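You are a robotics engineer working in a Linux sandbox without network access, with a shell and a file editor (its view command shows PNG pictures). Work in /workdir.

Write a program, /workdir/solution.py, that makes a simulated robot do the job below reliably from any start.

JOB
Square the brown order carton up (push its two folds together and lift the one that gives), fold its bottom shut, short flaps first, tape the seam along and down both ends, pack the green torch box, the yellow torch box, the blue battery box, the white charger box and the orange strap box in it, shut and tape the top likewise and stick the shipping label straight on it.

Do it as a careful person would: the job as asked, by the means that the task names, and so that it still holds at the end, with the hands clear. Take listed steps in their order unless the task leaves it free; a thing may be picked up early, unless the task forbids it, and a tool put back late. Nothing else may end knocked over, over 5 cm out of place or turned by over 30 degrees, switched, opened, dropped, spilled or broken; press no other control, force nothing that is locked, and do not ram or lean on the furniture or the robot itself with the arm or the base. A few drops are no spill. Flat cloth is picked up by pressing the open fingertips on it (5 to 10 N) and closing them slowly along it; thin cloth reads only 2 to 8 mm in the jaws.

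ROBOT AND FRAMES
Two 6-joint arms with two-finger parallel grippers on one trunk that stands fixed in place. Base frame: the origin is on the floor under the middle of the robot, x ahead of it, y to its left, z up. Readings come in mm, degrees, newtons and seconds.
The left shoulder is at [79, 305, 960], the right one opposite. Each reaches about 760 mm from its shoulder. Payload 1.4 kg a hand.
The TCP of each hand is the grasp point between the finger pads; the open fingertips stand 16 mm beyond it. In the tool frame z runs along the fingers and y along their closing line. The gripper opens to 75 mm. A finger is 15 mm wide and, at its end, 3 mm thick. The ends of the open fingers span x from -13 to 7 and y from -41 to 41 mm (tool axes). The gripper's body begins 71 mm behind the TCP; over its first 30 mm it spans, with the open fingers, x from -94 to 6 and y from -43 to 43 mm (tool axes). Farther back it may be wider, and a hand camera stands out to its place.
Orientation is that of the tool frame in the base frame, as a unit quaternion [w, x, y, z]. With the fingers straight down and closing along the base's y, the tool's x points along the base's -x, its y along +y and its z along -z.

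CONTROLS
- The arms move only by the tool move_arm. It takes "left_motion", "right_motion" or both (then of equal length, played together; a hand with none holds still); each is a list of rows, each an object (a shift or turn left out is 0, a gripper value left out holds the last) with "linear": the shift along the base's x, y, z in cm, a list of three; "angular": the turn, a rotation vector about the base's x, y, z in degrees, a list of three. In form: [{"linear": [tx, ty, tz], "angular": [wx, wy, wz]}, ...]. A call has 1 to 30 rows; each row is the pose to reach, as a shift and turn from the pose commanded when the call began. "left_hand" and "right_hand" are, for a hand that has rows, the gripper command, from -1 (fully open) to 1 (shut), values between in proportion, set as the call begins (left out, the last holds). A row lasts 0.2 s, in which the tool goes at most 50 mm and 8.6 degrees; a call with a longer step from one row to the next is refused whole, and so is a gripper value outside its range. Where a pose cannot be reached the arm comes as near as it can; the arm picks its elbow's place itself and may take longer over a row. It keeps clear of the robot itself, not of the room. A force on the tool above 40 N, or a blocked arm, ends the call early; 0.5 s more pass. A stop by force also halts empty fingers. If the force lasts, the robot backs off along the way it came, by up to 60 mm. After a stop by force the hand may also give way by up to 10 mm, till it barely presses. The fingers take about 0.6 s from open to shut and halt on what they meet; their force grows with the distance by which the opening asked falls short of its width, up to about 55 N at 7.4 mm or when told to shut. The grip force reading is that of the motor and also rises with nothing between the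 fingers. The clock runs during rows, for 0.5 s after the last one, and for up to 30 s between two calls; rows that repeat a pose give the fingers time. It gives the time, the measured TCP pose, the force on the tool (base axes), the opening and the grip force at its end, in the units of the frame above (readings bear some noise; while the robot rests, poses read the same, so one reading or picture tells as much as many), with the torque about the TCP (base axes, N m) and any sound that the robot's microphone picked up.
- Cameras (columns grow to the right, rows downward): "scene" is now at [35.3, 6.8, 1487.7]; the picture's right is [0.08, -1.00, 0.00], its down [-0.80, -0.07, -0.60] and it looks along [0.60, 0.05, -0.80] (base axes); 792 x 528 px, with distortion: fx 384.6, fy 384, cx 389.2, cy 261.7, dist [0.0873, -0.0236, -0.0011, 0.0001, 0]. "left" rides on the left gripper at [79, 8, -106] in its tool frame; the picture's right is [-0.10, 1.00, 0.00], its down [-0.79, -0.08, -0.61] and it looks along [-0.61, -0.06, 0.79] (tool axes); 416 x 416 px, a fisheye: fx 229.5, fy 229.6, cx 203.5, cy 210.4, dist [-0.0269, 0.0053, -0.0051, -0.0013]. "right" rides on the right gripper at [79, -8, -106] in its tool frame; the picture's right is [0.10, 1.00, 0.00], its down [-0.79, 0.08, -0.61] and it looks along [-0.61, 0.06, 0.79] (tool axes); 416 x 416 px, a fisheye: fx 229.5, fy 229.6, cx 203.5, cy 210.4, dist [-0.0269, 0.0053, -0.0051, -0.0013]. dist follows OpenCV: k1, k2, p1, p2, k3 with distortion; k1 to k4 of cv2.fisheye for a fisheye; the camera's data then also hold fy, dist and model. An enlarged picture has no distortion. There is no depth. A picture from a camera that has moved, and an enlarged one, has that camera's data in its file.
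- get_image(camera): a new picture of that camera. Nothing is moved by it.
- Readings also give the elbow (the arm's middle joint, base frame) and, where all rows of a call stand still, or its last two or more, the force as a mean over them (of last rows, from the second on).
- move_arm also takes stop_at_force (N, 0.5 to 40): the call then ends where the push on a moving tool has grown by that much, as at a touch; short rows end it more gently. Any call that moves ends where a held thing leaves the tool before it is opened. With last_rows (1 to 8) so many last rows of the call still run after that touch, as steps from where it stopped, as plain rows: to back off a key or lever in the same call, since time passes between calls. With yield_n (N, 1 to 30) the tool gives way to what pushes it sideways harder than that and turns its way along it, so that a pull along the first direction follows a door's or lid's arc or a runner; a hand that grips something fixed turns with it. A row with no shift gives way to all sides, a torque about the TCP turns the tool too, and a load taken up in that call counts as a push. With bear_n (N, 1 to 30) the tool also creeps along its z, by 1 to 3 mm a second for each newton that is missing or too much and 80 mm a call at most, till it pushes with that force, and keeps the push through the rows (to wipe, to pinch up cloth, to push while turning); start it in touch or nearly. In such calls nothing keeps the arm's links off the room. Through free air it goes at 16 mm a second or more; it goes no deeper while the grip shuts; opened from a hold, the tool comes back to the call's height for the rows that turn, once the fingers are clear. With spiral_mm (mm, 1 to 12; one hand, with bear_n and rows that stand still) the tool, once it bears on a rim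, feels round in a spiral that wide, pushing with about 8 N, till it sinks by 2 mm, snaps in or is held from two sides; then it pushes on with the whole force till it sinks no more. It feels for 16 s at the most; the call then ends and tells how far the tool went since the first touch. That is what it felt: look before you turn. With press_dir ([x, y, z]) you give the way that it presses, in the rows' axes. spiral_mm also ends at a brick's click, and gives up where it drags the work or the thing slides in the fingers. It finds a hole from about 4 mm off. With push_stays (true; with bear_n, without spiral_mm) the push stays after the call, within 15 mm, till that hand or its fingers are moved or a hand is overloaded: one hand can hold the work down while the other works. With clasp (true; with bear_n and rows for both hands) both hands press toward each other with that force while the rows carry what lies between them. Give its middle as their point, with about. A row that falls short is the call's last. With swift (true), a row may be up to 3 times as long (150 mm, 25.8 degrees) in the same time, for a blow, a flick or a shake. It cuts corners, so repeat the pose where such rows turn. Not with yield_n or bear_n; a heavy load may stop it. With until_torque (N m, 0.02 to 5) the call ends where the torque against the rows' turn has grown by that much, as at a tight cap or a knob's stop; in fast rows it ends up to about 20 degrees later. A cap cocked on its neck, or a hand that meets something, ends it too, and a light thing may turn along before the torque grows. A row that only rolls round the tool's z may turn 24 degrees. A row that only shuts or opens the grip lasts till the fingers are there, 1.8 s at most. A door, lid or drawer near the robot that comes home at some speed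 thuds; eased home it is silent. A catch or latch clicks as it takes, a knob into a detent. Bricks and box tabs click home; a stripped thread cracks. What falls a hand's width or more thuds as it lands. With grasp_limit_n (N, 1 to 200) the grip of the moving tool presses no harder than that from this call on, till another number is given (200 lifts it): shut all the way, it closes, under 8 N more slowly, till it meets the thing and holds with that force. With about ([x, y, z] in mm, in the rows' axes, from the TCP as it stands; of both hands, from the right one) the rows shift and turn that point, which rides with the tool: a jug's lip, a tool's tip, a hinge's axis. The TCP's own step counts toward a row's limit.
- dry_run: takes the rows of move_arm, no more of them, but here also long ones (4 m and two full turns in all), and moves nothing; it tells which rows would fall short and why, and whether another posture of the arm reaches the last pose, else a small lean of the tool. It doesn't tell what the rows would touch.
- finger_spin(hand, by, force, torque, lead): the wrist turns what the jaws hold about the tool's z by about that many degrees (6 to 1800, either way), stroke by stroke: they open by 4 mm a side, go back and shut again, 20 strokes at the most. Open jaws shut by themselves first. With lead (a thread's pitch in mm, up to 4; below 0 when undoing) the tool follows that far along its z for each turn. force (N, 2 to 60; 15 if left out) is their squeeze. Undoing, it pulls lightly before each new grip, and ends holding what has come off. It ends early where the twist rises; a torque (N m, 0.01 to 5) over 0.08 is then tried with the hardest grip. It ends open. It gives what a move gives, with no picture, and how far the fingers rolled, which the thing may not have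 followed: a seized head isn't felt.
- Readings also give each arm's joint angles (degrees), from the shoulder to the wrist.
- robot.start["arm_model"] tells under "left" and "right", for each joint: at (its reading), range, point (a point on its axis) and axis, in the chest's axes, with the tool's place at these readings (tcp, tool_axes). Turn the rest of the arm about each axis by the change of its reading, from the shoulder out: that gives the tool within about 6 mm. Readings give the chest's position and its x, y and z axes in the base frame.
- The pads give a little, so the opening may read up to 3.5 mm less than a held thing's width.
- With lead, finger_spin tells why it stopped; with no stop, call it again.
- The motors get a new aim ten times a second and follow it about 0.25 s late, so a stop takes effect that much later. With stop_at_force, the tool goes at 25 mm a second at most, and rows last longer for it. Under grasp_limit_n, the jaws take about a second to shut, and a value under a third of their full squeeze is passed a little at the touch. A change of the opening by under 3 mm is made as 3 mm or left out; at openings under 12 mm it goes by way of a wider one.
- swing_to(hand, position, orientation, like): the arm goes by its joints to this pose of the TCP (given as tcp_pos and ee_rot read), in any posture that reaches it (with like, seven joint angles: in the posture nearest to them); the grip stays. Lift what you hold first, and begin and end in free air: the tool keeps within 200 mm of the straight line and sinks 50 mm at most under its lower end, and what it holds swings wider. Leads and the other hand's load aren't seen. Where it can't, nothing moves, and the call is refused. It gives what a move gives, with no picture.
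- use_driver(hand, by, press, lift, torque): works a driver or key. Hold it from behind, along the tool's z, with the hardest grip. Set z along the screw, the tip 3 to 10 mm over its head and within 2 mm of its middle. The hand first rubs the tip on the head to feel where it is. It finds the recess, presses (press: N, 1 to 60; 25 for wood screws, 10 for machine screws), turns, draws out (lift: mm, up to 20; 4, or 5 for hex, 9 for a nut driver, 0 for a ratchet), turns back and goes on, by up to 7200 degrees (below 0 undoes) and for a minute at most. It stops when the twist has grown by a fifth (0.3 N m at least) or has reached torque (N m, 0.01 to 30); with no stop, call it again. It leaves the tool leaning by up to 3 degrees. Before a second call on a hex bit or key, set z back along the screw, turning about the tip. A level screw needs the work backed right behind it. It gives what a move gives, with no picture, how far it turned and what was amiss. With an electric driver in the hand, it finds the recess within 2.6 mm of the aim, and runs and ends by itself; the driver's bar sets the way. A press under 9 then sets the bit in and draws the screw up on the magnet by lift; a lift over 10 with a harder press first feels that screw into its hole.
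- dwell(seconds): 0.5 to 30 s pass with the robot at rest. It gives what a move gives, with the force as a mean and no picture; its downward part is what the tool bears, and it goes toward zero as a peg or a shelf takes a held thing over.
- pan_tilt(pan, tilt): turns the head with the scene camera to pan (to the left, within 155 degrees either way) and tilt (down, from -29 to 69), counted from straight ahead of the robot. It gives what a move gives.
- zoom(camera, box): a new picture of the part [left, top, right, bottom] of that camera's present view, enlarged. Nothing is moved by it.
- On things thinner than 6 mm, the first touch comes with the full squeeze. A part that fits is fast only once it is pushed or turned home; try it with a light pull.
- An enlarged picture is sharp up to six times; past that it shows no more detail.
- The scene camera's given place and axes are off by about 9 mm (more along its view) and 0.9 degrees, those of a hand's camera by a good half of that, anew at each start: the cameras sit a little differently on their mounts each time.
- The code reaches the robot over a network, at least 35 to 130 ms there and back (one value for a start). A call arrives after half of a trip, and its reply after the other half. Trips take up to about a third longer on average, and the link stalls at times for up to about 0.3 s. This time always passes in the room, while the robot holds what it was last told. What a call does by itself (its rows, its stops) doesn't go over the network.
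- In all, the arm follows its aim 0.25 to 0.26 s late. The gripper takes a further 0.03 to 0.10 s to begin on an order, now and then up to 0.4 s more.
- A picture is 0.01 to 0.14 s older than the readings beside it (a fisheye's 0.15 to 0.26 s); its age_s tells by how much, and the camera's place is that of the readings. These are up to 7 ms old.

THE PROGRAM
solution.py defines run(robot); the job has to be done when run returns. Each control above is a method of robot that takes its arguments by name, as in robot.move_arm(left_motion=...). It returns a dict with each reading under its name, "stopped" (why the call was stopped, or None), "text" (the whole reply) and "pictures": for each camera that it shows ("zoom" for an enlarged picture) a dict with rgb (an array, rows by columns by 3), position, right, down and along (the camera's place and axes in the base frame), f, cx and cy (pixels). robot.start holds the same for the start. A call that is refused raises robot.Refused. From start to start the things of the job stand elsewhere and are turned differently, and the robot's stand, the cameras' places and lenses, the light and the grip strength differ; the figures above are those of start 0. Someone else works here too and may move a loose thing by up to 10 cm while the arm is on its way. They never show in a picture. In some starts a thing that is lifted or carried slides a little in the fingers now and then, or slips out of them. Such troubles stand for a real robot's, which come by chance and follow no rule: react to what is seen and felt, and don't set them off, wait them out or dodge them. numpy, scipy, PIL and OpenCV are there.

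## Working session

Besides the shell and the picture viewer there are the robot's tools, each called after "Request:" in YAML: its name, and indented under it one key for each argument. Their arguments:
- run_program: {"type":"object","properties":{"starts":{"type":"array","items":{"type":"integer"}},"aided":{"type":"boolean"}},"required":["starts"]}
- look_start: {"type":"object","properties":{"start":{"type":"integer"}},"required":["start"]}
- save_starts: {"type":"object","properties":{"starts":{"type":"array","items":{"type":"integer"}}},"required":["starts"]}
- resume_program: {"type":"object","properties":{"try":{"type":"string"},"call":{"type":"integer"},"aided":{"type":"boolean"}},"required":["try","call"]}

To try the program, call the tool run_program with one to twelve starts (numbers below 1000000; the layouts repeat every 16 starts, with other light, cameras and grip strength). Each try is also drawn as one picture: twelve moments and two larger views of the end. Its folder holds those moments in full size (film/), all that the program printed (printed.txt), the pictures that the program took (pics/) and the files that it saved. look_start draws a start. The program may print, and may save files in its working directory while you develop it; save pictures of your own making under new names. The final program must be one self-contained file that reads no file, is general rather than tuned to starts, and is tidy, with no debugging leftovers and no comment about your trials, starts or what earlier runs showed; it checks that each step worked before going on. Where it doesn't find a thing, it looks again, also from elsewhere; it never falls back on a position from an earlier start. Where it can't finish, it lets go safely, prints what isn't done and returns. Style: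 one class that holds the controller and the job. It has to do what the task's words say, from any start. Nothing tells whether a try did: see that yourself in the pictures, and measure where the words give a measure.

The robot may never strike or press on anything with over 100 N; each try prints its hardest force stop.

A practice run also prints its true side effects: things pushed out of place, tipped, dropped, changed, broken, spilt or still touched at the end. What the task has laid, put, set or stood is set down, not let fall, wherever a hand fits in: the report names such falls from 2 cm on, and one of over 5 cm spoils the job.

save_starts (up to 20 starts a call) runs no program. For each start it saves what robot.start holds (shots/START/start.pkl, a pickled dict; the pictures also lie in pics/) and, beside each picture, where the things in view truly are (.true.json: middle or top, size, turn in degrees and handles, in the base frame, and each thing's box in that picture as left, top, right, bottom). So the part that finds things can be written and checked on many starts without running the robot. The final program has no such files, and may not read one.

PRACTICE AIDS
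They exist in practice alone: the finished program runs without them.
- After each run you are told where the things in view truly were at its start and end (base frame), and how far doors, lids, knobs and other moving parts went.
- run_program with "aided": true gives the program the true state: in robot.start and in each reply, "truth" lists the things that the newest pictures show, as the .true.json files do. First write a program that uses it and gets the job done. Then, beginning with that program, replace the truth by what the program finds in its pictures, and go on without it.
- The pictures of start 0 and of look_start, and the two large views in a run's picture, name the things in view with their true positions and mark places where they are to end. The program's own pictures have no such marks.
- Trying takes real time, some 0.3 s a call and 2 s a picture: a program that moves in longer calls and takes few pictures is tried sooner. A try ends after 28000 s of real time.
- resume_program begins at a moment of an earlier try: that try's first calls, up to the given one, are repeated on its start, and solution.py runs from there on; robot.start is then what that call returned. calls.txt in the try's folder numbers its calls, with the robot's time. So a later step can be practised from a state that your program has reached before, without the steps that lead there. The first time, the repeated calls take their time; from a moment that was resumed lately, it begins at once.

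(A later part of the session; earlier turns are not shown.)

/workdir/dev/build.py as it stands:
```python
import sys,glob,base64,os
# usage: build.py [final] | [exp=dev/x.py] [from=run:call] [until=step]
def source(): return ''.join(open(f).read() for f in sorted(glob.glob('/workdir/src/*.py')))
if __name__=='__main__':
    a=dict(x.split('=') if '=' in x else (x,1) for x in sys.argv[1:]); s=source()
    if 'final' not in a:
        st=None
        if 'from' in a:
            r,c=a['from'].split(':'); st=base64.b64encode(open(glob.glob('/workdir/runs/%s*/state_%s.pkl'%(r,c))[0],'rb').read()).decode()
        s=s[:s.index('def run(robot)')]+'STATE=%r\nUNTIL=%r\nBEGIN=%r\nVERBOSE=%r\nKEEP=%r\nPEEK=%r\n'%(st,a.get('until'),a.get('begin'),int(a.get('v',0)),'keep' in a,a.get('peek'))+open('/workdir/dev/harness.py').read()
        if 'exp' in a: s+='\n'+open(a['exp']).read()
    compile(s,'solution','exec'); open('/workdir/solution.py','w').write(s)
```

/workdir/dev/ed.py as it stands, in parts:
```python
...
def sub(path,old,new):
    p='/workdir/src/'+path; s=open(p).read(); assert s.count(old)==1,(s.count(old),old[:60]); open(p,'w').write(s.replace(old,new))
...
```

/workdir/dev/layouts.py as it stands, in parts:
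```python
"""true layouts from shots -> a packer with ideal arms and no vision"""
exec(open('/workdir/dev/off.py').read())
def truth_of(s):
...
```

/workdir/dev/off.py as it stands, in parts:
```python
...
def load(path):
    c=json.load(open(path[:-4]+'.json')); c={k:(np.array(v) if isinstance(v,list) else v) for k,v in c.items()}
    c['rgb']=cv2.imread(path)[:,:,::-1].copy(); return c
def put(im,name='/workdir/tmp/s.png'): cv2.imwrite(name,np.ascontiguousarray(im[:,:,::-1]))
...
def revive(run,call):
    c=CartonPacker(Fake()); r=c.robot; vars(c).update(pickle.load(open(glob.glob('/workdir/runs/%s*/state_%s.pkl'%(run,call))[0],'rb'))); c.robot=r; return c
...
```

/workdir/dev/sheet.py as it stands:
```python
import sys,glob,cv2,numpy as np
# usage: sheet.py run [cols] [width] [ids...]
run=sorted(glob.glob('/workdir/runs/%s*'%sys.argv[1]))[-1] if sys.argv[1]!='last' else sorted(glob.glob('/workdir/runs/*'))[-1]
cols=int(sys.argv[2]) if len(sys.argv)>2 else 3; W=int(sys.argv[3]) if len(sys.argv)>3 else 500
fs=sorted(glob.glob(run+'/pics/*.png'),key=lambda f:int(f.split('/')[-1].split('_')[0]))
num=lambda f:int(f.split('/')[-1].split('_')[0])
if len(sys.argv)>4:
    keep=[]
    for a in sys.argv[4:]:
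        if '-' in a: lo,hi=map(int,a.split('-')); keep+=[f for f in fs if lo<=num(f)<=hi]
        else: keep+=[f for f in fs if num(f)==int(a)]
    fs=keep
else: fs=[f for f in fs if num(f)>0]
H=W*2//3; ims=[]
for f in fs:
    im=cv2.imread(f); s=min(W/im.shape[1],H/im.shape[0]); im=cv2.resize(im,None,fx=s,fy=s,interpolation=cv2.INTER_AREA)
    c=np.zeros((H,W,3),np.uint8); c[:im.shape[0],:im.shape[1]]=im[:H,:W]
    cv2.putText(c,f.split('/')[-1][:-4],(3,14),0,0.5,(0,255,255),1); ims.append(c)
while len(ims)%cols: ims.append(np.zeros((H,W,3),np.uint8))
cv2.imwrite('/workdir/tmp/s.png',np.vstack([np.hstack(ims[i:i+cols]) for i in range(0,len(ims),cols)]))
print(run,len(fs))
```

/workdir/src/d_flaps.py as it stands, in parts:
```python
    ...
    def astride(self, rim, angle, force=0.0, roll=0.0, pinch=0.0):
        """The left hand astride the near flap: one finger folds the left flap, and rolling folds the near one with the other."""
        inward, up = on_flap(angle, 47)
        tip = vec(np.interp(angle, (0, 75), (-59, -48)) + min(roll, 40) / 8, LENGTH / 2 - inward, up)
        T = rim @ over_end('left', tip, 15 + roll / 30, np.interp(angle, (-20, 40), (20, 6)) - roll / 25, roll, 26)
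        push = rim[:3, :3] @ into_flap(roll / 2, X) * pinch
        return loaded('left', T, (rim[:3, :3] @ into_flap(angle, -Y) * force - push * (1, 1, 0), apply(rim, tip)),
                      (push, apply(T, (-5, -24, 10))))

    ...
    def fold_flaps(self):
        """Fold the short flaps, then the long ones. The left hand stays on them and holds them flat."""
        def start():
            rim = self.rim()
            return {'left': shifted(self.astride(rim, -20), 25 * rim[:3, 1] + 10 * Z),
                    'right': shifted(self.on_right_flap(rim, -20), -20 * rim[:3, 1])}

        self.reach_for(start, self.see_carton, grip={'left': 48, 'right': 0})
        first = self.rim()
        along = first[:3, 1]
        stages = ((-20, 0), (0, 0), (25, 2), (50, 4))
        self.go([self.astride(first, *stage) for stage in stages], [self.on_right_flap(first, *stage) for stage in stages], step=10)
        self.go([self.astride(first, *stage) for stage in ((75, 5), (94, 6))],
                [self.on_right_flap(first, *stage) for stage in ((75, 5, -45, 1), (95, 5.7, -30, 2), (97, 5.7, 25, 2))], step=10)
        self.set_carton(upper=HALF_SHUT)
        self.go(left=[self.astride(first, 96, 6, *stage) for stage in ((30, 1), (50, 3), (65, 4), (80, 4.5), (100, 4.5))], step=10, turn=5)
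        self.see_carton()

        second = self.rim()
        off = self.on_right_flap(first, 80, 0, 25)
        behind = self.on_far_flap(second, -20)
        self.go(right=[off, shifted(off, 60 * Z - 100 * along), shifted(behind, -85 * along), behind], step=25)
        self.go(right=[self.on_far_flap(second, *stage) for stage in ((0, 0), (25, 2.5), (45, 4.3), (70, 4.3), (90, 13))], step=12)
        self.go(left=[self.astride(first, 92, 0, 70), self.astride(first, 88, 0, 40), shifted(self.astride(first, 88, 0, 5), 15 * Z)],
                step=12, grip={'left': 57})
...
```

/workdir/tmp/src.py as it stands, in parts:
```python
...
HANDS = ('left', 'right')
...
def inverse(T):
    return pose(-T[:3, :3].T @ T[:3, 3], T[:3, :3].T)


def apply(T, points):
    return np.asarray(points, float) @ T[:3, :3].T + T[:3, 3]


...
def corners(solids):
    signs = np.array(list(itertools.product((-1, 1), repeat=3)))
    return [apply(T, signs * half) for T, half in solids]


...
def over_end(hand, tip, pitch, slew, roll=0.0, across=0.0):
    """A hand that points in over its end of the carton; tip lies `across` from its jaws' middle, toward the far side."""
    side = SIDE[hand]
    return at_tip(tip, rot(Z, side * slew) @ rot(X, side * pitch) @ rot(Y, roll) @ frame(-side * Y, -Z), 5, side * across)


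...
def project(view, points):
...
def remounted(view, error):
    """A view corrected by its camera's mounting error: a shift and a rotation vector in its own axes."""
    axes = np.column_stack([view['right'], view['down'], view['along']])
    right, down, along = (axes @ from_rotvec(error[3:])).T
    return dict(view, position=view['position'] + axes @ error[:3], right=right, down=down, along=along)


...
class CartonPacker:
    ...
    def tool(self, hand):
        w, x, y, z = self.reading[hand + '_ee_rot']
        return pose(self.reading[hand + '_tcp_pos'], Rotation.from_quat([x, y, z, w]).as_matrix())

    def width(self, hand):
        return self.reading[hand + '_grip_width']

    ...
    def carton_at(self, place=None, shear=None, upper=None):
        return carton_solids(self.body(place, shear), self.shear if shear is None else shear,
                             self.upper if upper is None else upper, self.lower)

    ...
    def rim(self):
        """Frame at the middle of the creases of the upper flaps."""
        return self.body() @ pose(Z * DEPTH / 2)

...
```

View /workdir/tmp/s.png

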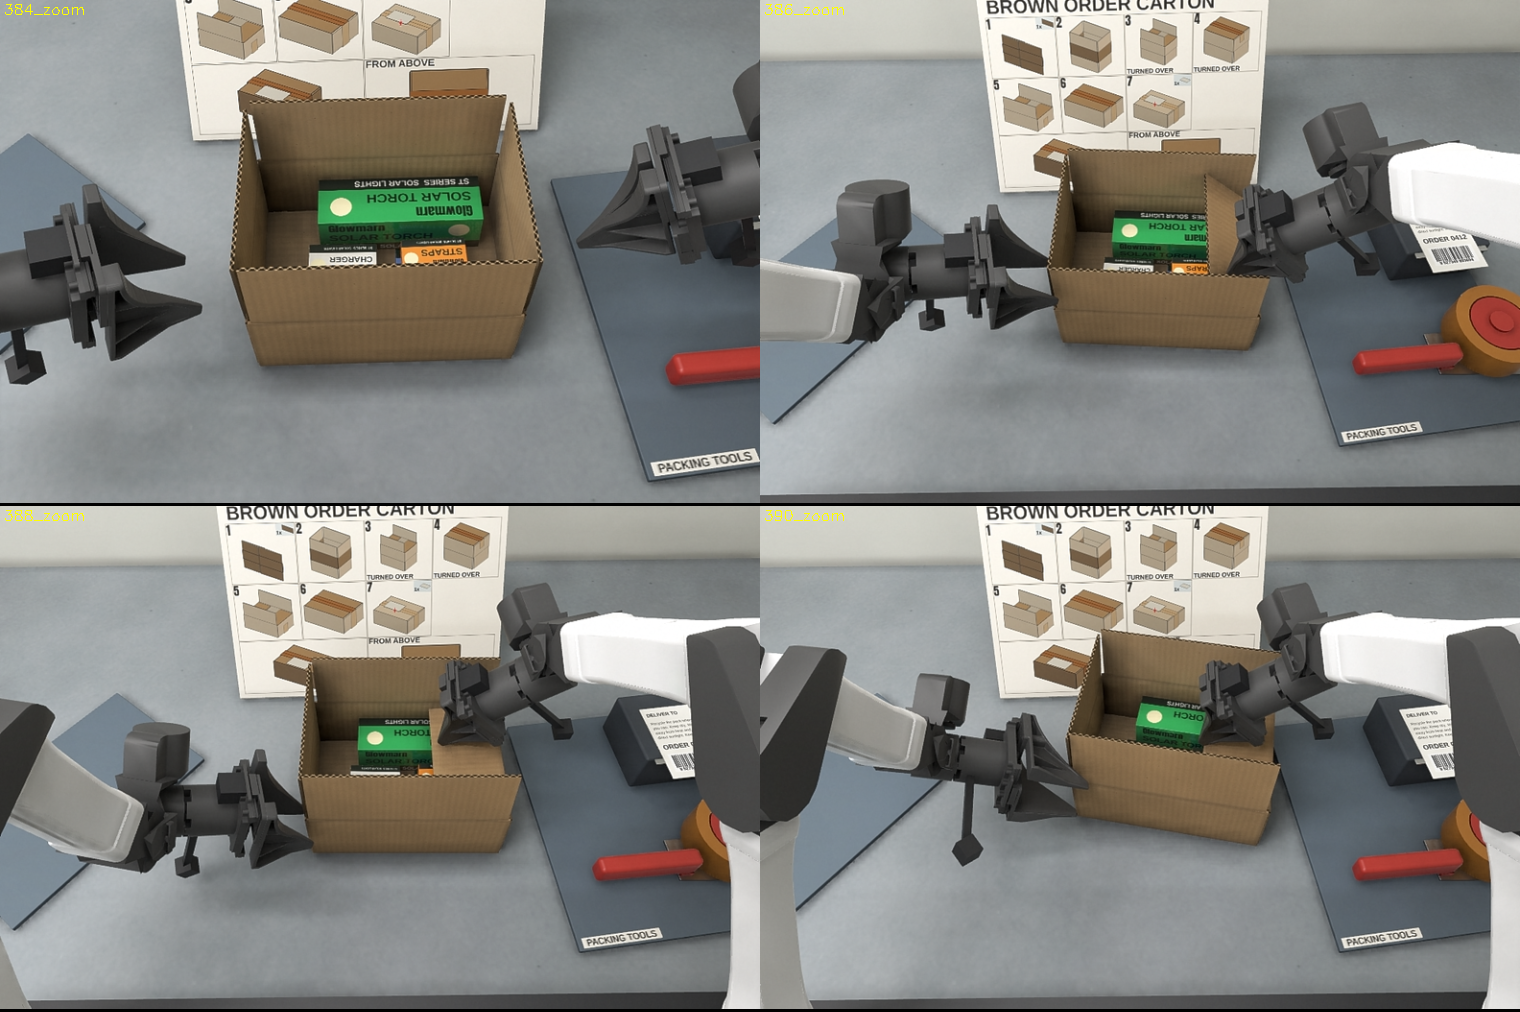

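```bash
cd /workdir && cat dev/off.py; grep -vE "zoom|get_image" runs/077_start9/log.txt | grep -E "fold_flaps|see_carton|STEP" | head -32 | cut -c1-230
```

```text
"""offline helpers: exec(open('dev/off.py').read())"""
import sys,time,json,glob,pickle,os
sys.path.insert(0,'/workdir/dev'); import build
open('/workdir/tmp/src.py','w').write(build.source()); exec(compile(build.source(),'/workdir/tmp/src.py','exec')); np.set_printoptions(precision=1,suppress=True,linewidth=220)
def load(path):
    c=json.load(open(path[:-4]+'.json')); c={k:(np.array(v) if isinstance(v,list) else v) for k,v in c.items()}
    c['rgb']=cv2.imread(path)[:,:,::-1].copy(); return c
def put(im,name='/workdir/tmp/s.png'): cv2.imwrite(name,np.ascontiguousarray(im[:,:,::-1]))
def quat(R): x,y,z,w=Rotation.from_matrix(R).as_quat(); return [w,x,y,z]
class Fake:
    """ideal arms; zooms are cut from one picture"""
    Refused=KeyError
    def __init__(s,view=None):
        s.view=view; s.T={h:forward(h,PARKED) for h in HANDS}; s.w={h:0 for h in HANDS}; s.t=0; s.hook=None; s.start=s.reply()
    def reply(s,**k):
        r=dict(stopped=None,text='',clock=s.t,**k)
        for h in HANDS: r.update({h+'_tcp_pos':s.T[h][:3,3].copy(),h+'_ee_rot':quat(s.T[h][:3,:3]),h+'_grip_width':s.w[h],h+'_ft_force':[0,0,0]})
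        return r
    def move_arm(s,**k):
        A=dict(s.T); n=len(k.get('left_motion') or k.get('right_motion')); assert n<=30
        for h in HANDS:
            if h+'_hand' in k: s.w[h]=37.5*(1-k[h+'_hand'])
        for i in range(n):
            for h in HANDS:
                if h+'_motion' in k:
                    r=k[h+'_motion'][i]; T=pose(A[h][:3,3]+10*np.array(r['linear']),from_rotvec(r['angular'])@A[h][:3,:3])
                    assert rows_between(s.T[h],T,50,8.6)<=1.0001; s.T[h]=T
            if s.hook: s.hook([h for h in HANDS if h+'_motion' in k])
        s.t+=n*.2+.5; return s.reply()
    def dwell(s,seconds): s.t+=seconds; return s.reply()
    def pan_tilt(s,**k): return s.reply()
    def get_image(s,camera): return s.reply(pictures={camera:s.view})
    def zoom(s,camera,box):
        v=s.view; k=792/(box[2]-box[0]); z={a:v[a] for a in('position','right','down','along')}; z.update(f=v['f']*k,cx=(v['cx']-box[0])*k,cy=(v['cy']-box[1])*k)
        u,w=np.meshgrid(np.arange(792.),np.arange(528.)); P=v['position']+100*(((u-z['cx'])/z['f'])[...,None]*v['right']+((w-z['cy'])/z['f'])[...,None]*v['down']+v['along'])
        uv=project(v,P).astype(np.float32); z['rgb']=cv2.remap(v['rgb'],uv[...,0],uv[...,1],cv2.INTER_CUBIC); return s.reply(pictures={'zoom':z})
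def overlay(view,score,parts):
    im=view['rgb'].copy(); o=outline(view,parts)>127; im[cv2.morphologyEx(o.astype(np.uint8),cv2.MORPH_GRADIENT,np.ones((2,2)))>0]=(255,0,255)
    s=np.repeat((127+127*score).astype(np.uint8)[...,None],3,2); s[cv2.morphologyEx(o.astype(np.uint8),cv2.MORPH_GRADIENT,np.ones((2,2)))>0]=(255,0,0)
    return np.hstack([im,s])
def revive(run,call):
    c=CartonPacker(Fake()); r=c.robot; vars(c).update(pickle.load(open(glob.glob('/workdir/runs/%s*/state_%s.pkl'%(run,call))[0],'rb'))); c.robot=r; return c
def pic(c,run,n):
    """the view as the program had it (zooms: needs calls made with the same head)"""
    f=glob.glob('/workdir/runs/%s*/pics/%03d_*.png'%(run,n))[0]; raw=load(f)
    if 'zoom' not in f: c.robot.view=raw; return c.overview()
    v=halved(remounted(raw,c.mount)); val=chroma(v); H,W=val.shape[:2]; u,w=np.meshgrid(np.arange(W*1.),np.arange(H*1.)); L,_=sampled(c.head,c.head['lights'],on_plane(v,np.stack([u,w],-1),760))
    un=c.unhidden(v); return dict(v,tones=tones(val,c.tint,L[...,1]+np.median((val[...,2]-L[...,0])[un>0])),unhidden=un,print=3 if v['f']<600 else 5)
#92 STEP 5 fold the bottom shut t=163
#95 see_carton [427.8  -2.2   2.9] 86.6 ('err', array([ 4.3, -0.7, -0.8]), 0.0, 86.6)
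#96 fold_flaps:1129<main:1389 l p [340.9  99.3 969. ] lag [ -6.8  -3.  -11.4] F [-1.6  5.2  4.4] w 48.0 q [ 12  -8 140  -5  25 -34]
#96 fold_flaps:1129<main:1389 r p [ 377.2 -111.4  973.4] lag [-7.5 11.5 -2.7] F [ 0.6 -5.1  1.4] w 0.0 q [ 15   8 105  49  42 -66]
#97 peek fold_flaps:1129<main:1389 (([336.0, -5.0, 879.0], -88.0, 90), 'kbf 0 fbf 0 lbf 40.5 ltf 0 lw 88.8 rbf 36.5 rtf -0 rw 88.8') 0
#98 fold_flaps:1130<main:1389 l p [349.7  85.9 932.2] lag [-16.7   6.6 -26.6] F [-0.3 -0.2  3.8] w 48.0 q [ 14   0 144 -19  29 -30]
#98 fold_flaps:1130<main:1389 r p [468.4 -88.9 936.3] lag [ -7.2  -9.2 -21. ] F [-2.  -0.1  3.6] w 0.0 q [ 16  28  86  47  44 -67]
#99 peek fold_flaps:1130<main:1389 (([332.0, -5.0, 879.0], -88.0, 90), 'kbf 0 kw 91.2 fbf 0 lbf 87.9 lw 88.8 rbf 91.3 rtf -0 rw 88.8') 0
#100 fold_flaps:1133<main:1389 l p [392.4  80.6 949. ] lag [ -5.1   9.7 -39.2] F [-1.5  0.   8.4] w 48.0 q [  9  21 119   3  25  44]
#101 peek fold_flaps:1133<main:1389 (([357.0, -4.0, 879.0], -88.0, 91), 'kbf 0 kw 91.3 fbf 52.5 lbf 91.8 lw 88.7 rbf 89.3 rtf -0 rw 88.7') 0
#102 see_carton [449.3  -5.3   2.3] 86.6 ('err', array([ 0.8, -2.8,  1.2]), 0.3, 88.7)
#103 fold_flaps:1139<main:1389 r p [ 572.5  -87.1 1000.3] lag [ 0.3 -0.4  2.4] F [1.5 0.  0.5] w 0.0 q [  9  47  49  52  30 -54]
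#104 peek fold_flaps:1139<main:1389 (([357.0, -4.0, 879.0], -88.0, 91), 'kbf 0.1 kw 91.3 fbf 52.5 lbf 91.6 ltf 0 lw 88.7 rbf 86.7 rw 88.7') 0
#105 fold_flaps:1140<main:1389 r p [480.8 -77.4 938.2] lag [-33.5 -16.9 -44.5] F [ 4.7  0.1 10.7] w 0.0 q [ 19  34  73  56  51 -67]
#106 peek fold_flaps:1140<main:1389 (([354.0, -4.0, 879.0], -89.0, 91), 'kbf 90.3 kw 90.4 fbf 52.5 lbf 91.3 lw 89.6 rbf 90 rtf -0 rw 89.6') 0
#107 fold_flaps:1141<main:1389 l p [351.9  85.3 957.1] lag [-2.8 -2.4  2.3] F [3.6 0.1 0.8] w 57.1 q [ 14  -3 139 -12  28 -26]
#108 peek fold_flaps:1141<main:1389 (([347.0, -4.0, 879.0], -89.0, 91), 'kbf 90.3 kw 90.4 fbf 19 lbf 90 lw 89.6 rbf 90 rtf -0 rw 89.6') 0
#109 see_carton [446.4  -8.    1. ] 86.6 ('err', array([ 7.4, -5. ,  0.2]), 0.1, 89.6)
#110 fold_flaps:1146<main:1389 l p [ 387.8   62.1 1014.6] lag [ 0.3 -1.  -0.5] F [ 1.2 -0.9  0.4] w 57.1 q [ 21   9  96  46  41 -55]
#111 peek fold_flaps:1146<main:1389 (([347.0, -4.0, 879.0], -89.0, 91), 'kbf 90.3 kw 90.4 fbf 22.4 lbf 90 lw 89.6 rbf 90 rtf -0 rw 89.6') 0
#112 fold_flaps:1148<main:1389 l p [442.5  66.8 938. ] lag [-31.3  31.8 -60.5] F [ 1.3 -0.2 15.2] w 40.1 q [ 20  25  89  44  46 -59]
#113 peek fold_flaps:1148<main:1389 (([349.0, -4.0, 879.0], -89.0, 91), 'kbf 90.3 kw 90.4 fbf 90.3 lbf 90 ltf 0 lw 89.6 rbf 90 rw 89.6') 0
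#114 fold_flaps:1150<main:1389 r p [ 472.  -127.9 1020. ] lag [ 0.9  0.7 -0.6] F [-2.7  0.  -0.6] w 0.0 q [ 12  34  56  81  46 -77]
#115 peek fold_flaps:1150<main:1389 (([348.0, -4.0, 879.0], -89.0, 91), 'kbf 90.3 kw 90.4 fbf 90.3 lbf 90 ltf 0 lw 89.6 rbf 90 rw 89.6') 0
#116 see_carton [446.   -2.4   1.3] 90.0 ('err', array([6. , 0.6, 0.2]), 0.4, 89.6)
#116 STEP 6 tape the bottom t=205
#125 see_carton [445.5  -2.2   1.2] 90.0 None
```

```bash
cd /workdir && cat > tmp/o1.py <<'E'
exec(open('/workdir/dev/off.py').read())
out=[]
for call,n in ((333,384),(335,386)):
    c=revive('084',call); raw=load(glob.glob('/workdir/runs/084*/pics/%03d_*.png'%n)[0]); v=remounted(raw,c.mount); im=v['rgb'].copy(); im=cv2.resize(im,None,fx=2,fy=2,interpolation=cv2.INTER_CUBIC)
    def line(P,col):
        u=(project(v,np.array(P))+.5)*2-.5
        for a,b in zip(u,u[1:]): cv2.line(im,tuple(np.round(a*16).astype(int)),tuple(np.round(b*16).astype(int)),col,1,cv2.LINE_AA,4)
    for h in HANDS:
        T=c.tool(h); w=c.width(h); print(h,T[:3,3],apply(inverse(c.rim()),apply(T,[(0,w/2,16),(0,-w/2,16)])))
        for s in (1,-1): line(apply(T,[(-50,s*w/2,-38),(-5,s*w/2,16),(7,s*w/2,16),(7,s*w/2,-55)]),(255,0,0))
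        line(apply(T,[(6,43,-68),(6,-43,-68),(-94,-43,-68),(-94,43,-68),(6,43,-68)]),(0,255,0))
    for P in corners(c.carton_at()):
        line(P[[0,1,3,2,0]],(0,255,255))
    out.append(im[150:850])
put(np.vstack(out))
E
python3 tmp/o1.py
```

```text
left [354.9 176.7 898.5] [[ -59.5  170.2   55.8]
 [-104.6  153.8   56.2]]
right [ 393.3 -179.9  895.1] [[ -57.5 -166.5   50.1]
 [ -57.5 -166.5   50.1]]
left [381.7 117.8 888.8] [[-35.6 105.7  47.8]
 [-82.9  97.8  45.1]]
right [ 396.7 -110.2  883.2] [[-52.  -99.2  34.6]
 [-52.  -99.2  34.6]]
```

View /workdir/tmp/s.png

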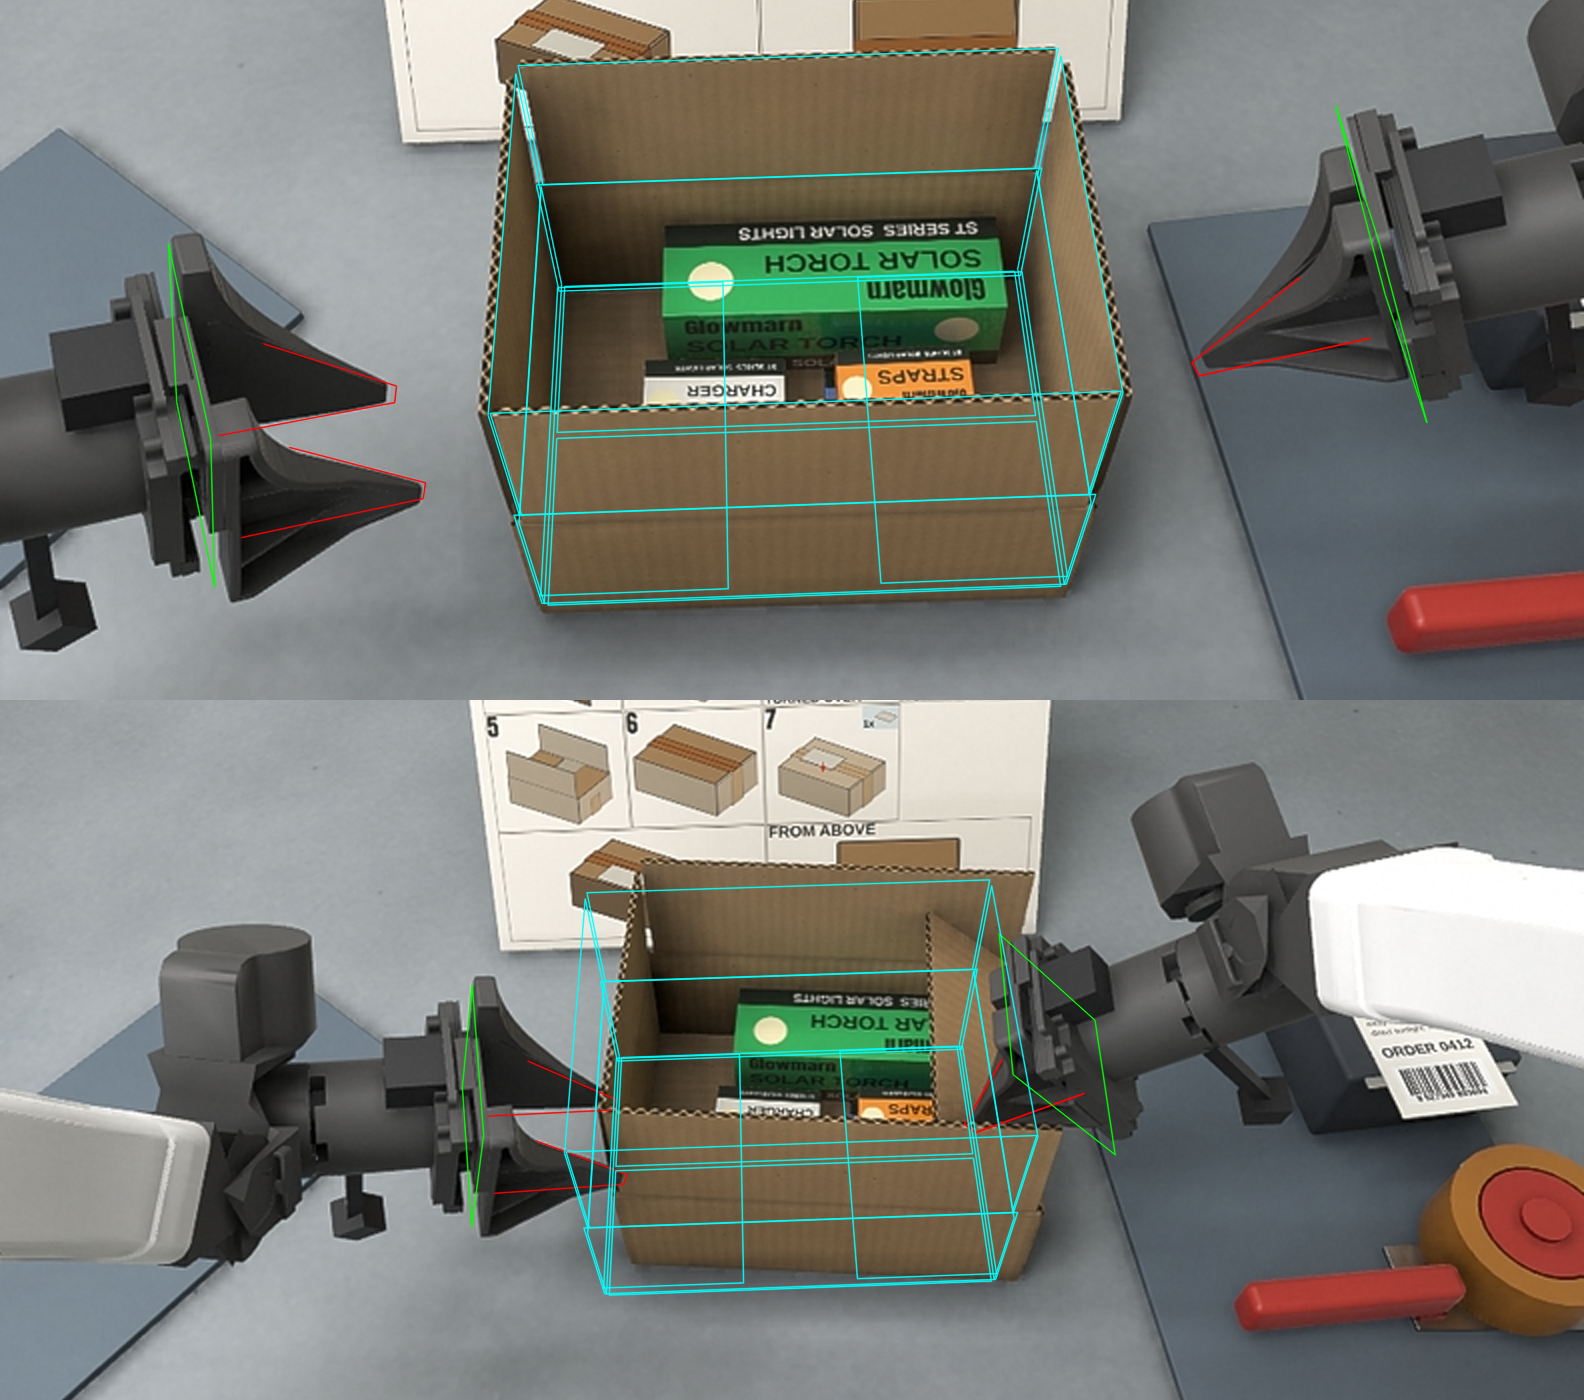

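```bash
cd /workdir && cat dev/ed.py && python3 - <<'E'
import sys; sys.path.insert(0,'dev')
from ed import *
f='src/d_flaps.py'
sub(f,"""        T = rim @ over_end('left', tip, 15 + roll / 30, np.interp(angle, (-20, 40), (20, 6)) - roll / 25, roll, 26)""",
"""        T = rim @ over_end('left', tip, 15 + roll / 30, np.interp(angle, (-20, 40), (20, 6)) - roll / 25, roll, 26 if roll else 34)""")
sub(f,"grip={'left': 48, 'right': 0})","grip={'left': 64, 'right': 0})")
sub(f,"(100, 4.5))], step=10, turn=5)","(100, 4.5))],\n                step=10, turn=5, grip={'left': 48})")
E
python3 dev/build.py from=084:330 peek=fold_flaps,roll keep; cat src/f_pack.py
```

```text
import re,sys
def sub(path,old,new):
    p='/workdir/src/'+path; s=open(p).read(); assert s.count(old)==1,(s.count(old),old[:60]); open(p,'w').write(s.replace(old,new))
def redef(path,name,new):
    """replace a whole def (module level or method) by new text"""
    p='/workdir/src/'+path; s=open(p).read(); m=re.search(r'^( *)def %s\(.*?(?=^\1(?:def |class |# -|[A-Z_]+ = )|^(?:def |class |# -)|\Z)'%name,s,re.S|re.M); assert m,name
    tail='\n\n' if m.group(1) else '\n\n\n'
    open(p,'w').write(s[:m.start()]+(new.strip('\n')+tail if new else '')+s[m.end():])
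    # ------------------------------------------------------------ packing

    def plan_grip(self, colour, B, offset, obstacles):
        """The most upright way to take a box at B: the tool's pose, its lean along the box and its opening. None if there is none."""
        size = GOODS[colour]
        opening = min(FULL_OPENING, size[1] + 26)
        tilts = np.linspace(-1, 1, 9) * (20 if colour in TORCHES else 12)
        options = sorted(itertools.product((0, 180), (0, -7, 7, -14, 14), tilts), key=lambda option: abs(option[1]) + abs(option[2]))
        grips = np.array([B @ pose(R=rot(Z, flip)) @ box_grip(size, offset, lean, tilt) for flip, lean, tilt in options])
        rooms = [self.room('left', poses, obstacles, opening) + 6 for poses in (grips, grips @ pose(-55 * Z))]
        margins = [solve('left', poses)[1] for poses in (shifted(grips, -15 * Z), shifted(grips, 25 * Z) @ pose(-45 * Z))]
        for wanted in (4, 1):
            for T, (_, lean, _), room in zip(grips, options, np.min(rooms + margins, 0)):
                if room > wanted:
                    return T, lean, opening
        return None

    def shift_to_reach(self, colour, offset):
        B = self.poses[colour]
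        inward = unit((LEFT_SHOULDER - B[:3, 3]) * (1, 1, 0))
        distances = (distance for distance in range(0, 150, 10) if self.plan_grip(colour, shifted(B, distance * inward), offset, []))
        return (next(distances, 150) + (15 if colour in TORCHES else 35)) * inward

    def make_way(self, colour, shift):
        """Draw nearer the boxes that a box's shift would leave no room for a finger beside."""
        B, distance = self.poses[colour], np.linalg.norm(shift)
        shares = np.linspace(0, 1, int(distance / 4) + 2)
        swept = placed(shifted(B, shares[:, None] * shift), box_beads(GOODS[colour]))
        for other in TORCHES if colour in TORCHES else SMALL_GOODS:
            if other in self.solids and (self.poses[other] - B)[:3, 3] @ shift > 25 * distance:
                tight = gap_to_solids(swept, self.solids[other], floor=0) < 22
                if tight[:-2].any():
                    self.draw_nearer(other, (1.1 - shares[tight.argmax()]) * shift)

    def draw_nearer(self, colour, shift):
        """Hook the shut fingers behind a box and slide it toward the robot. A box out of their reach is drawn a little by its top."""
        self.make_way(colour, shift)
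        self.see_box(colour)
        B, size, outward = self.poses[colour], np.array(GOODS[colour]), -unit(shift)
        edge = np.min(size[:2] / 2 / (np.abs(outward @ B[:3, :2]) + 1e-6))
        obstacles, options = self.obstacles(colour, 'order board'), []
        for beyond, slant, side in itertools.product((9, 5, 0, -5), range(20, 72, 4), (1, -1)):
            tip = B[:3, 3] + (edge + beyond) * outward + (size[2] / 2 - max(0, beyond) / 2) * Z
            T = at_tip(tip, frame(outward * np.tan(np.radians(slant)) - Z, side * np.cross(Z, outward)))
            room = self.room('left', np.array([T, shifted(T, 30 * Z), shifted(T, shift / 3)]), obstacles, 0).min()
            options.append((min(room, 6) + beyond - 0.1 * slant - 99 * (room < -3), beyond, T, tip))
        merit, beyond, T, tip = max(options, key=lambda option: option[0])
        if merit < -50:
            raise RuntimeError(f'the {colour} box is out of reach')
        if beyond < 5:
            shift = -outward * min(np.linalg.norm(shift), size[1] * 0.6)
        self.travel(left=shifted(T, 30 * Z), grip={'left': 0})
        self.go(left=[T, loaded('left', T, (-3.5 * Z, tip))], step=10, rest=2)
        self.go(left=[loaded('left', shifted(T, share * shift), (-3.5 * Z - 2.5 * outward, tip + share * shift)) for share in (0, 1)], step=10)
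        self.go(left=[shifted(T, shift + 5 * outward + height * Z) for height in (0, 50)], step=20)
        self.set_box(colour, shifted(B, shift))
        self.park('left')
        self.see_box(colour)

    def close_on(self, colour, T):
        """Bring the open jaws down round a box and shut them. The height of a small box's grip is felt from what it lies on."""
        size, up = GOODS[colour], -T[:3, 2]
        if colour in TORCHES:
            if self.descend('left', T, 45 * up) > 16:
                return False
        else:
            rise = size[2] - 11 - self.opening['left'] / 2 * abs(T[2, 1])
            higher = self.descend('left', shifted(T, -rise * up), (rise + 35) * up, beyond=12)
            self.go(left=shifted(T, (higher + 2) * up), step=8, rest=2)
        self.grip('left', 0, rest=8, grasp_limit_n=BOX_SQUEEZE)
        return self.width('left') > min(size) - 6

    def take_box(self, colour, offset):
        """Returns the tool's lean along the box."""
        size, misses = GOODS[colour], 0
        for _ in range(10):
            view = self.see_box(colour)
            B = self.poses[colour]
            plan = self.plan_grip(colour, B, offset, self.obstacles(colour, 'order board', *(SMALL_GOODS if colour in TORCHES else ())))
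            if plan is None:
                self.draw_nearer(colour, self.shift_to_reach(colour, offset))
                continue
            T, lean, opening = plan
            T = shifted(T, (0, 9, -9)[misses % 3] * B[:3, 1])
            self.travel(left=T @ pose(-55 * Z), grip={'left': opening})
            if self.box_has_moved(colour, view):
                self.park('left')
                continue
            if self.close_on(colour, T):
                self.load['left'] = placed(inverse(box_grip(size, offset, lean)), box_beads(size))
                del self.solids[colour]
                self.go(left=[shifted(T, 15 * Z), shifted(T, 25 * Z) @ pose(-45 * Z)], step=15)
                return lean
            misses += 1
            self.grip('left', opening)
            self.go(left=T @ pose(-55 * Z))
            self.park('left')
        raise RuntimeError(f'the {colour} box could not be taken')

    def floor(self):
        """Frame in the middle of the upright carton's floor, with x along the carton and y toward the robot."""
        return level(*self.place, TABLE + 2 * CARD + 0.5) @ pose(R=rot(Z, 90))

    def entry(self, T):
        """The way down between the flaps, in the middle of the carton, toward the tool's pose T."""
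        floor = self.floor()
        middle = shifted(T, -0.7 * floor[:3, 1] * (floor[:3, 1] @ (T - floor)[:3, 3]) - T[2, 3] * Z)
        return [within_reach('left', shifted(middle, height * Z), -floor[:3, 0]) for height in (1000, 960, 920, 885)]

    def roomiest(self, poses):
        """Of the left tool's poses in the carton, the one that keeps the hand and wrist farthest from the flaps."""
        beads = self.beads('left', solve('left', np.array(poses))[0], 45)[:, UPPER_BEADS:]
        high = np.flatnonzero(beads[0, :, 2] > TABLE + DEPTH)
        return poses[gap_to_solids(beads[:, high], self.carton_at()).argmax()]

    def set_in(self, T, beyond, gap):
        """Set the left hand's box down in the carton with the tool at about T, and open the jaws by gap."""
        way, across = self.entry(T), self.floor()[:3, 1]
        self.travel(left=way[0], step=30)
        self.go(left=way[1:], step=20, rest=0)
        for shift in (0, 8, -8, 16, -16):
            if self.descend('left', shifted(T, shift * across), 72 * Z, beyond) < 12 + beyond:
                self.go(left=shifted(self.aim['left'], -0.6 * min(self.lag('left')[2] + 3, 0) * Z), step=8)
                self.load['left'] = None
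                self.grip('left', self.width('left') + gap)
                if self.width('left') < self.opening['left'] - 1.2:
                    self.grip('left', self.width('left') - 2)
                return
        raise RuntimeError('something is in the way in the carton')

    def push_to_wall(self, side):
        """Feel the top of the torch box just set in, and push it to its wall. Returns the frame of the lane beside it."""
        def fingers(y, z):
            return floor @ at_tip(vec(5, side * y, z), rot(X, -7 * (side < 0)) @ frame(-Z, X))

        floor, (_, width, height) = self.floor(), GOODS['green']
        outward = side * floor[:3, 1]
        self.go(left=shifted(self.aim['left'], 55 * Z), step=15, rest=0)
        self.grip('left', 0, rest=2)
        higher = self.descend('left', fingers(35, height), 28 * Z, beyond=12)
        if abs(higher) > 18:
            raise RuntimeError('the torch box does not lie flat in the carton')
        floor = shifted(floor, higher * Z)
        self.go(left=fingers(35, height + 20), step=15, rest=0)
        for y in (-8, 0, -16, 8):
            if self.descend('left', fingers(y, height - 22), 42 * Z) < 13:
                self.go(left=shifted(self.aim['left'], (40 - y) * outward), step=6, rest=2)
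                face = outward @ (apply(self.tool('left'), (0, 0, 12)) - floor[:3, 3]) + 4
                self.go(left=shifted(self.aim['left'], -20 * outward), step=10, rest=0)
                return shifted(floor, outward * (face - (WIDTH - CARD) / 2 + width))
        raise RuntimeError('the torch boxes lie askew')

    def pack_box(self, colour):
        """The torch boxes go along the walls, blue and white in the lane between them, and orange on top of blue."""
        size, lane = GOODS[colour], None
        side = 1 if colour in ('yellow', 'white') else -1
        lean = self.take_box(colour, 0 if colour in TORCHES else 18 * side)
        self.see_carton()
        if colour in TORCHES:
            hold = box_grip(size, 0, lean, -7 * (side < 0))
            self.set_in(self.roomiest([self.floor() @ pose((x, 35 * side, size[2] / 2)) @ hold for x in range(-25, 26, 5)]), 12, 12)
            self.packed.append(colour)
            lane = self.push_to_wall(side)
        else:
            # The fingers thicken upward, so they stop short of the floor in order not to wedge in the lane.
            height = {'blue': 36, 'white': 41, 'orange': 53}[colour]
            tcp = self.floor() @ self.middle_lane @ pose((23 * side, 0, height))
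            self.set_in(self.roomiest([tcp @ pose(R=rot(Y, lean) @ frame(-Z, X)) for lean in range(-12, 13, 2)]), 0, 5)
            self.packed.append(colour)
        self.go(left=shifted(self.aim['left'], 55 * Z), step=15, rest=2)
        if self.lag('left')[2] > 14:
            self.grip('left', max(0, self.width('left') - 6))
        self.go(left=self.entry(self.aim['left'])[::-1], step=25)
        self.park('left')
        self.see_carton()
        if lane is not None:
            self.middle_lane = inverse(self.floor()) @ lane

    def pack(self):
        for colour in GOODS:
            if colour not in self.packed:
                self.pack_box(colour)
        self.grip('left', 40, rest=1, grasp_limit_n=200)
Traceback (most recent call last):
  File "<stdin>", line 4, in <module>
  File "/workdir/dev/ed.py", line 3, in sub
    p='/workdir/src/'+path; s=open(p).read(); assert s.count(old)==1,(s.count(old),old[:60]); open(p,'w').write(s.replace(old,new))
                              ~~~~^^^
FileNotFoundError: [Errno 2] No such file or directory: '/workdir/src/src/d_flaps.py'
```

```bash
cd /workdir && python3 - <<'E'
import sys; sys.path.insert(0,'dev')
from ed import *
f='d_flaps.py'
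sub(f,"""- roll / 25, roll, 26)""","""- roll / 25, roll, 26 if roll else 34)""")
sub(f,"grip={'left': 48, 'right': 0})","grip={'left': 64, 'right': 0})")
sub(f,"(100, 4.5))], step=10, turn=5)","(100, 4.5))],\n                step=10, turn=5, grip={'left': 48})")
E
python3 dev/build.py from=084:330 peek=fold_flaps,roll keep
```

```text
(no output)
```

Request:
resume_program:
  try: "084_start9"
  call: 330
  aided: true

```text
start 9: the program ran to its end; ended at 638 s after 22 calls; force stops 0; side effects: od carton left top is still touched; od carton back top is still touched; od carton right top is still touched; od green does not stay where it was left; od cells does not stay where it was left; od straps does not stay where it was left; picture: runs/085_start9/film.png
truly, at the start (base frame, mm): brown order carton middle [399.0, 126.0, 742.0], turned -87.0 degrees; green torch box middle [551.0, 375.0, 776.0], turned -128.0 degrees; brown order carton inside top [357.0, 124.0, 833.0], turned -87.0 degrees; yellow torch box middle [480.0, 431.0, 776.0], turned -128.0 degrees; blue battery box middle [450.0, 521.0, 759.0], turned -128.0 degrees; white charger box middle [385.0, 440.0, 765.0], turned -128.0 degrees; orange strap box middle [363.0, 524.0, 760.0], turned -128.0 degrees; shipping label middle [488.0, -412.0, 823.0], turned -83.0 degrees; brown order carton back bottom flap middle [314.0, -58.0, 752.0], turned to 0.0 degrees (shut 90.0, open 0.0); brown order carton front bottom flap middle [305.0, 122.0, 742.0], turned to 0.0 degrees (shut 90.0, open 0.0); brown order carton back wall middle [407.0, -54.0, 752.0], turned to 178.0 degrees (shut 90.0, open 0.0); brown order carton left bottom flap middle [308.0, 157.0, 749.0],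 turned to 0.0 degrees (shut 90.0, open 0.0); order board middle [457.0, 449.0, 744.0], turned -128.0 degrees; brown order carton left wall middle [397.0, 161.0, 749.0], turned to 2.0 degrees (shut 90.0, open 0.0); brown order carton back top flap middle [501.0, -49.0, 752.0], turned to 0.0 degrees (shut 90.0, open 0.0); brown order carton left top flap middle [487.0, 165.0, 749.0], turned to 0.0 degrees (shut 90.0, open 0.0)
truly, at the end (base frame, mm): brown order carton middle [568.0, -32.0, 786.0], turned -95.0 degrees; shipping label middle [488.0, -412.0, 823.0], turned -83.0 degrees; brown order carton right top flap middle [485.0, -112.0, 848.0], turned to 108.8 degrees (shut 90.0, open 0.0); brown order carton right wall middle [471.0, -154.0, 820.0], turned to 87.8 degrees (shut 90.0, open 0.0); brown order carton right bottom flap middle [457.0, -107.0, 779.0], turned to 89.7 degrees (shut 90.0, open 0.0); brown order carton left top flap middle [520.0, 62.0, 889.0], turned to 48.2 degrees (shut 90.0, open 0.0); brown order carton back top flap middle [436.0, -27.0, 939.0], turned to 5.7 degrees (shut 90.0, open 0.0); brown order carton back bottom flap middle [422.0, -26.0, 792.0], turned to 89.9 degrees (shut 90.0, open 0.0); brown order carton front top flap middle [603.0, -36.0, 873.0], turned to -0.1 degrees (shut 90.0, open 0.0); brown order carton left wall middle [494.0, 98.0, 820.0], turned to 87.8 degrees (shut 90.0, open 0.0); brown order carton back wall middle [398.0, -23.0, 854.0], turned to 92.2 degrees (shut 90.0, open 0.0); carton leaflet middle [736.0, 21.0, 873.0], turned -89.0 degrees; packing tools board middle [416.0, -350.0, 744.0], turned -83.0 degrees; label feeder middle [514.0, -409.0, 785.0], turned -83.0 degrees; red tape gun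 middle [353.0, -420.0, 777.0], turned -85.0 degrees; order board middle [457.0, 449.0, 744.0], turned -128.0 degrees
truly, parts that move: brown order carton back bottom flap turns from 90 (shut) to 0 (open) degrees: 0 at the start, 0 to 89.9 on the way, 89.9 at the end; brown order carton front bottom flap turns from 90 (shut) to 0 (open) degrees: 0 at the start, 0 to 90 on the way, 90 at the end; brown order carton back wall turns from 90 (shut) to 0 (open) degrees: 178 at the start, 90.4 to 178 on the way, 92.2 at the end; brown order carton left bottom flap turns from 90 (shut) to 0 (open) degrees: 0 at the start, 0 to 89.7 on the way, 89.7 at the end; brown order carton left wall turns from 90 (shut) to 0 (open) degrees: 2 at the start, 2 to 89.6 on the way, 87.8 at the end; brown order carton back top flap turns from 90 (shut) to 0 (open) degrees: 0 at the start, 0 to 5.7 on the way, 5.7 at the end; brown order carton left top flap turns from 90 (shut) to 0 (open) degrees: 0 at the start, 0 to 48.2 on the way, 48.2 at the end; brown order carton right wall turns from 90 (shut) to 0 (open) degrees: 89.6 at the start, 87.8 to 89.6 on the way, 87.8 at the end
#352 FAILED RuntimeError('the carton is not to be seen') locate:827<see_carton:860<wrapped:1646<fold_flaps:1199<go:1637<work:1556
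#352 END step 11 t=638 cpu=4
```

```bash
cd /workdir; grep -vE "zoom|get_image" runs/085_start9/log.txt | cut -c1-300; ls runs/085_start9/pics | grep png | head -5; python3 dev/sheet.py 085 2 640 386 388 390 391
```

```text
#330 STEP 11 fold the top shut t=612
#331 travel:729<reach_for:997 l p [347.9 173.8 898.8] lag [-0.9 -1.1  1. ] F [ 0.7 -0.4  0.1] w 64.1 q [ -3  -2 155 -22  24 -37]
#332 travel:729<reach_for:997 r p [ 393.1 -180.5  895.1] lag [0.5 1.9 1.6] F [-3.9  1.2 -0.2] w 0.0 q [ -2  21 112  49  25 -93]
#333 see_carton [446.7   2.6   1.5] 90.0 ('err', array([ 4.2, -0.4,  0. ]), 0.4, 89.6)
#334 fold_flaps:1193<main:1650 l p [375.  117.8 887.9] lag [-30.2 -16.2 -16.5] F [-2.8 13.2  8.1] w 64.1 q [  8  11 145 -27  25 -40]
#334 fold_flaps:1193<main:1650 r p [ 396.2 -109.7  883.7] lag [-11.7  16.   -0.7] F [-0.2 -6.1  1.2] w 0.0 q [ 15  17 115  28  43 -64]
#335 peek fold_flaps:1193<main:1650 (([550.0, -24.0, 790.0], -94.0, 90), 'ktf 2.2 kw 90.4 fbf 90 ftf -0.1 lbf 89.7 ltf 2 lw 89.6 rbf 89.7 rtf 46.8 rw 89.6') 12 g [ 61.5 -24.5 775. ] y0 t0 b [ -2.5 -50.5 758. ] y-1 t0 w [  5.5  40.5 764. ] y-1 t0 o [ -2.5 -53.5 781. ] y0 t0
#336 fold_flaps:1194<main:1650 l p [383.1 100.3 857.9] lag [-39.7  -2.  -37.1] F [-2.1  7.1  8.9] w 64.1 q [ 11  21 145 -42  28 -35]
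#336 fold_flaps:1194<main:1650 r p [482.7 -88.3 843.3] lag [ -7.3  -6.7 -15.2] F [-1.7  0.   2.6] w 0.0 q [ 16  38  93  30  46 -65]
#337 peek fold_flaps:1194<main:1650 (([551.0, -27.0, 790.0], -94.0, 90), 'ktf 2.3 kw 90.4 fbf 90 ftf -0.1 lbf 89.7 ltf 32 lw 89.6 rbf 89.7 rtf 94.7 rw 89.6') 12 g [ 61.  -25.5 775. ] y0 t0 b [ -3.  -50.5 758. ] y0 t0 w [  6.   40.5 764. ] y0 t0 o [ -3.  -53.5 781. ] y1 t0
#338 fold_flaps:1197<main:1650 l p [457.7  91.  921. ] lag [ -53.6    6.4 -101.4] F [-7.4  6.6 21.3] w 49.7 q [  6  33 112 -19  19  32]
#339 peek fold_flaps:1197<main:1650 (([569.0, -32.0, 785.0], -95.0, 66), 'ktf 5.4 kw 92.2 fbf 90 ftf -0.1 ltf 46.4 lw 87.8 rbf 89.7 rtf 105.9 rw 87.9') 12 g [ 48.5 -23.  783. ] y0 t24 b [ -4.5 -51.  787. ] y0 t24 w [  5.5  41.  792. ] y0 t24 o [  5.5 -55.  807. ] y0 t24
#352 FAILED RuntimeError('the carton is not to be seen') locate:827<see_carton:860<wrapped:1646<fold_flaps:1199<go:1637<work:1556
#352 END step 11 t=638 cpu=4
382_zoom.png
385_zoom.png
387_zoom.png
390_zoom.png
392_zoom.png
/workdir/runs/085_start9 1
```

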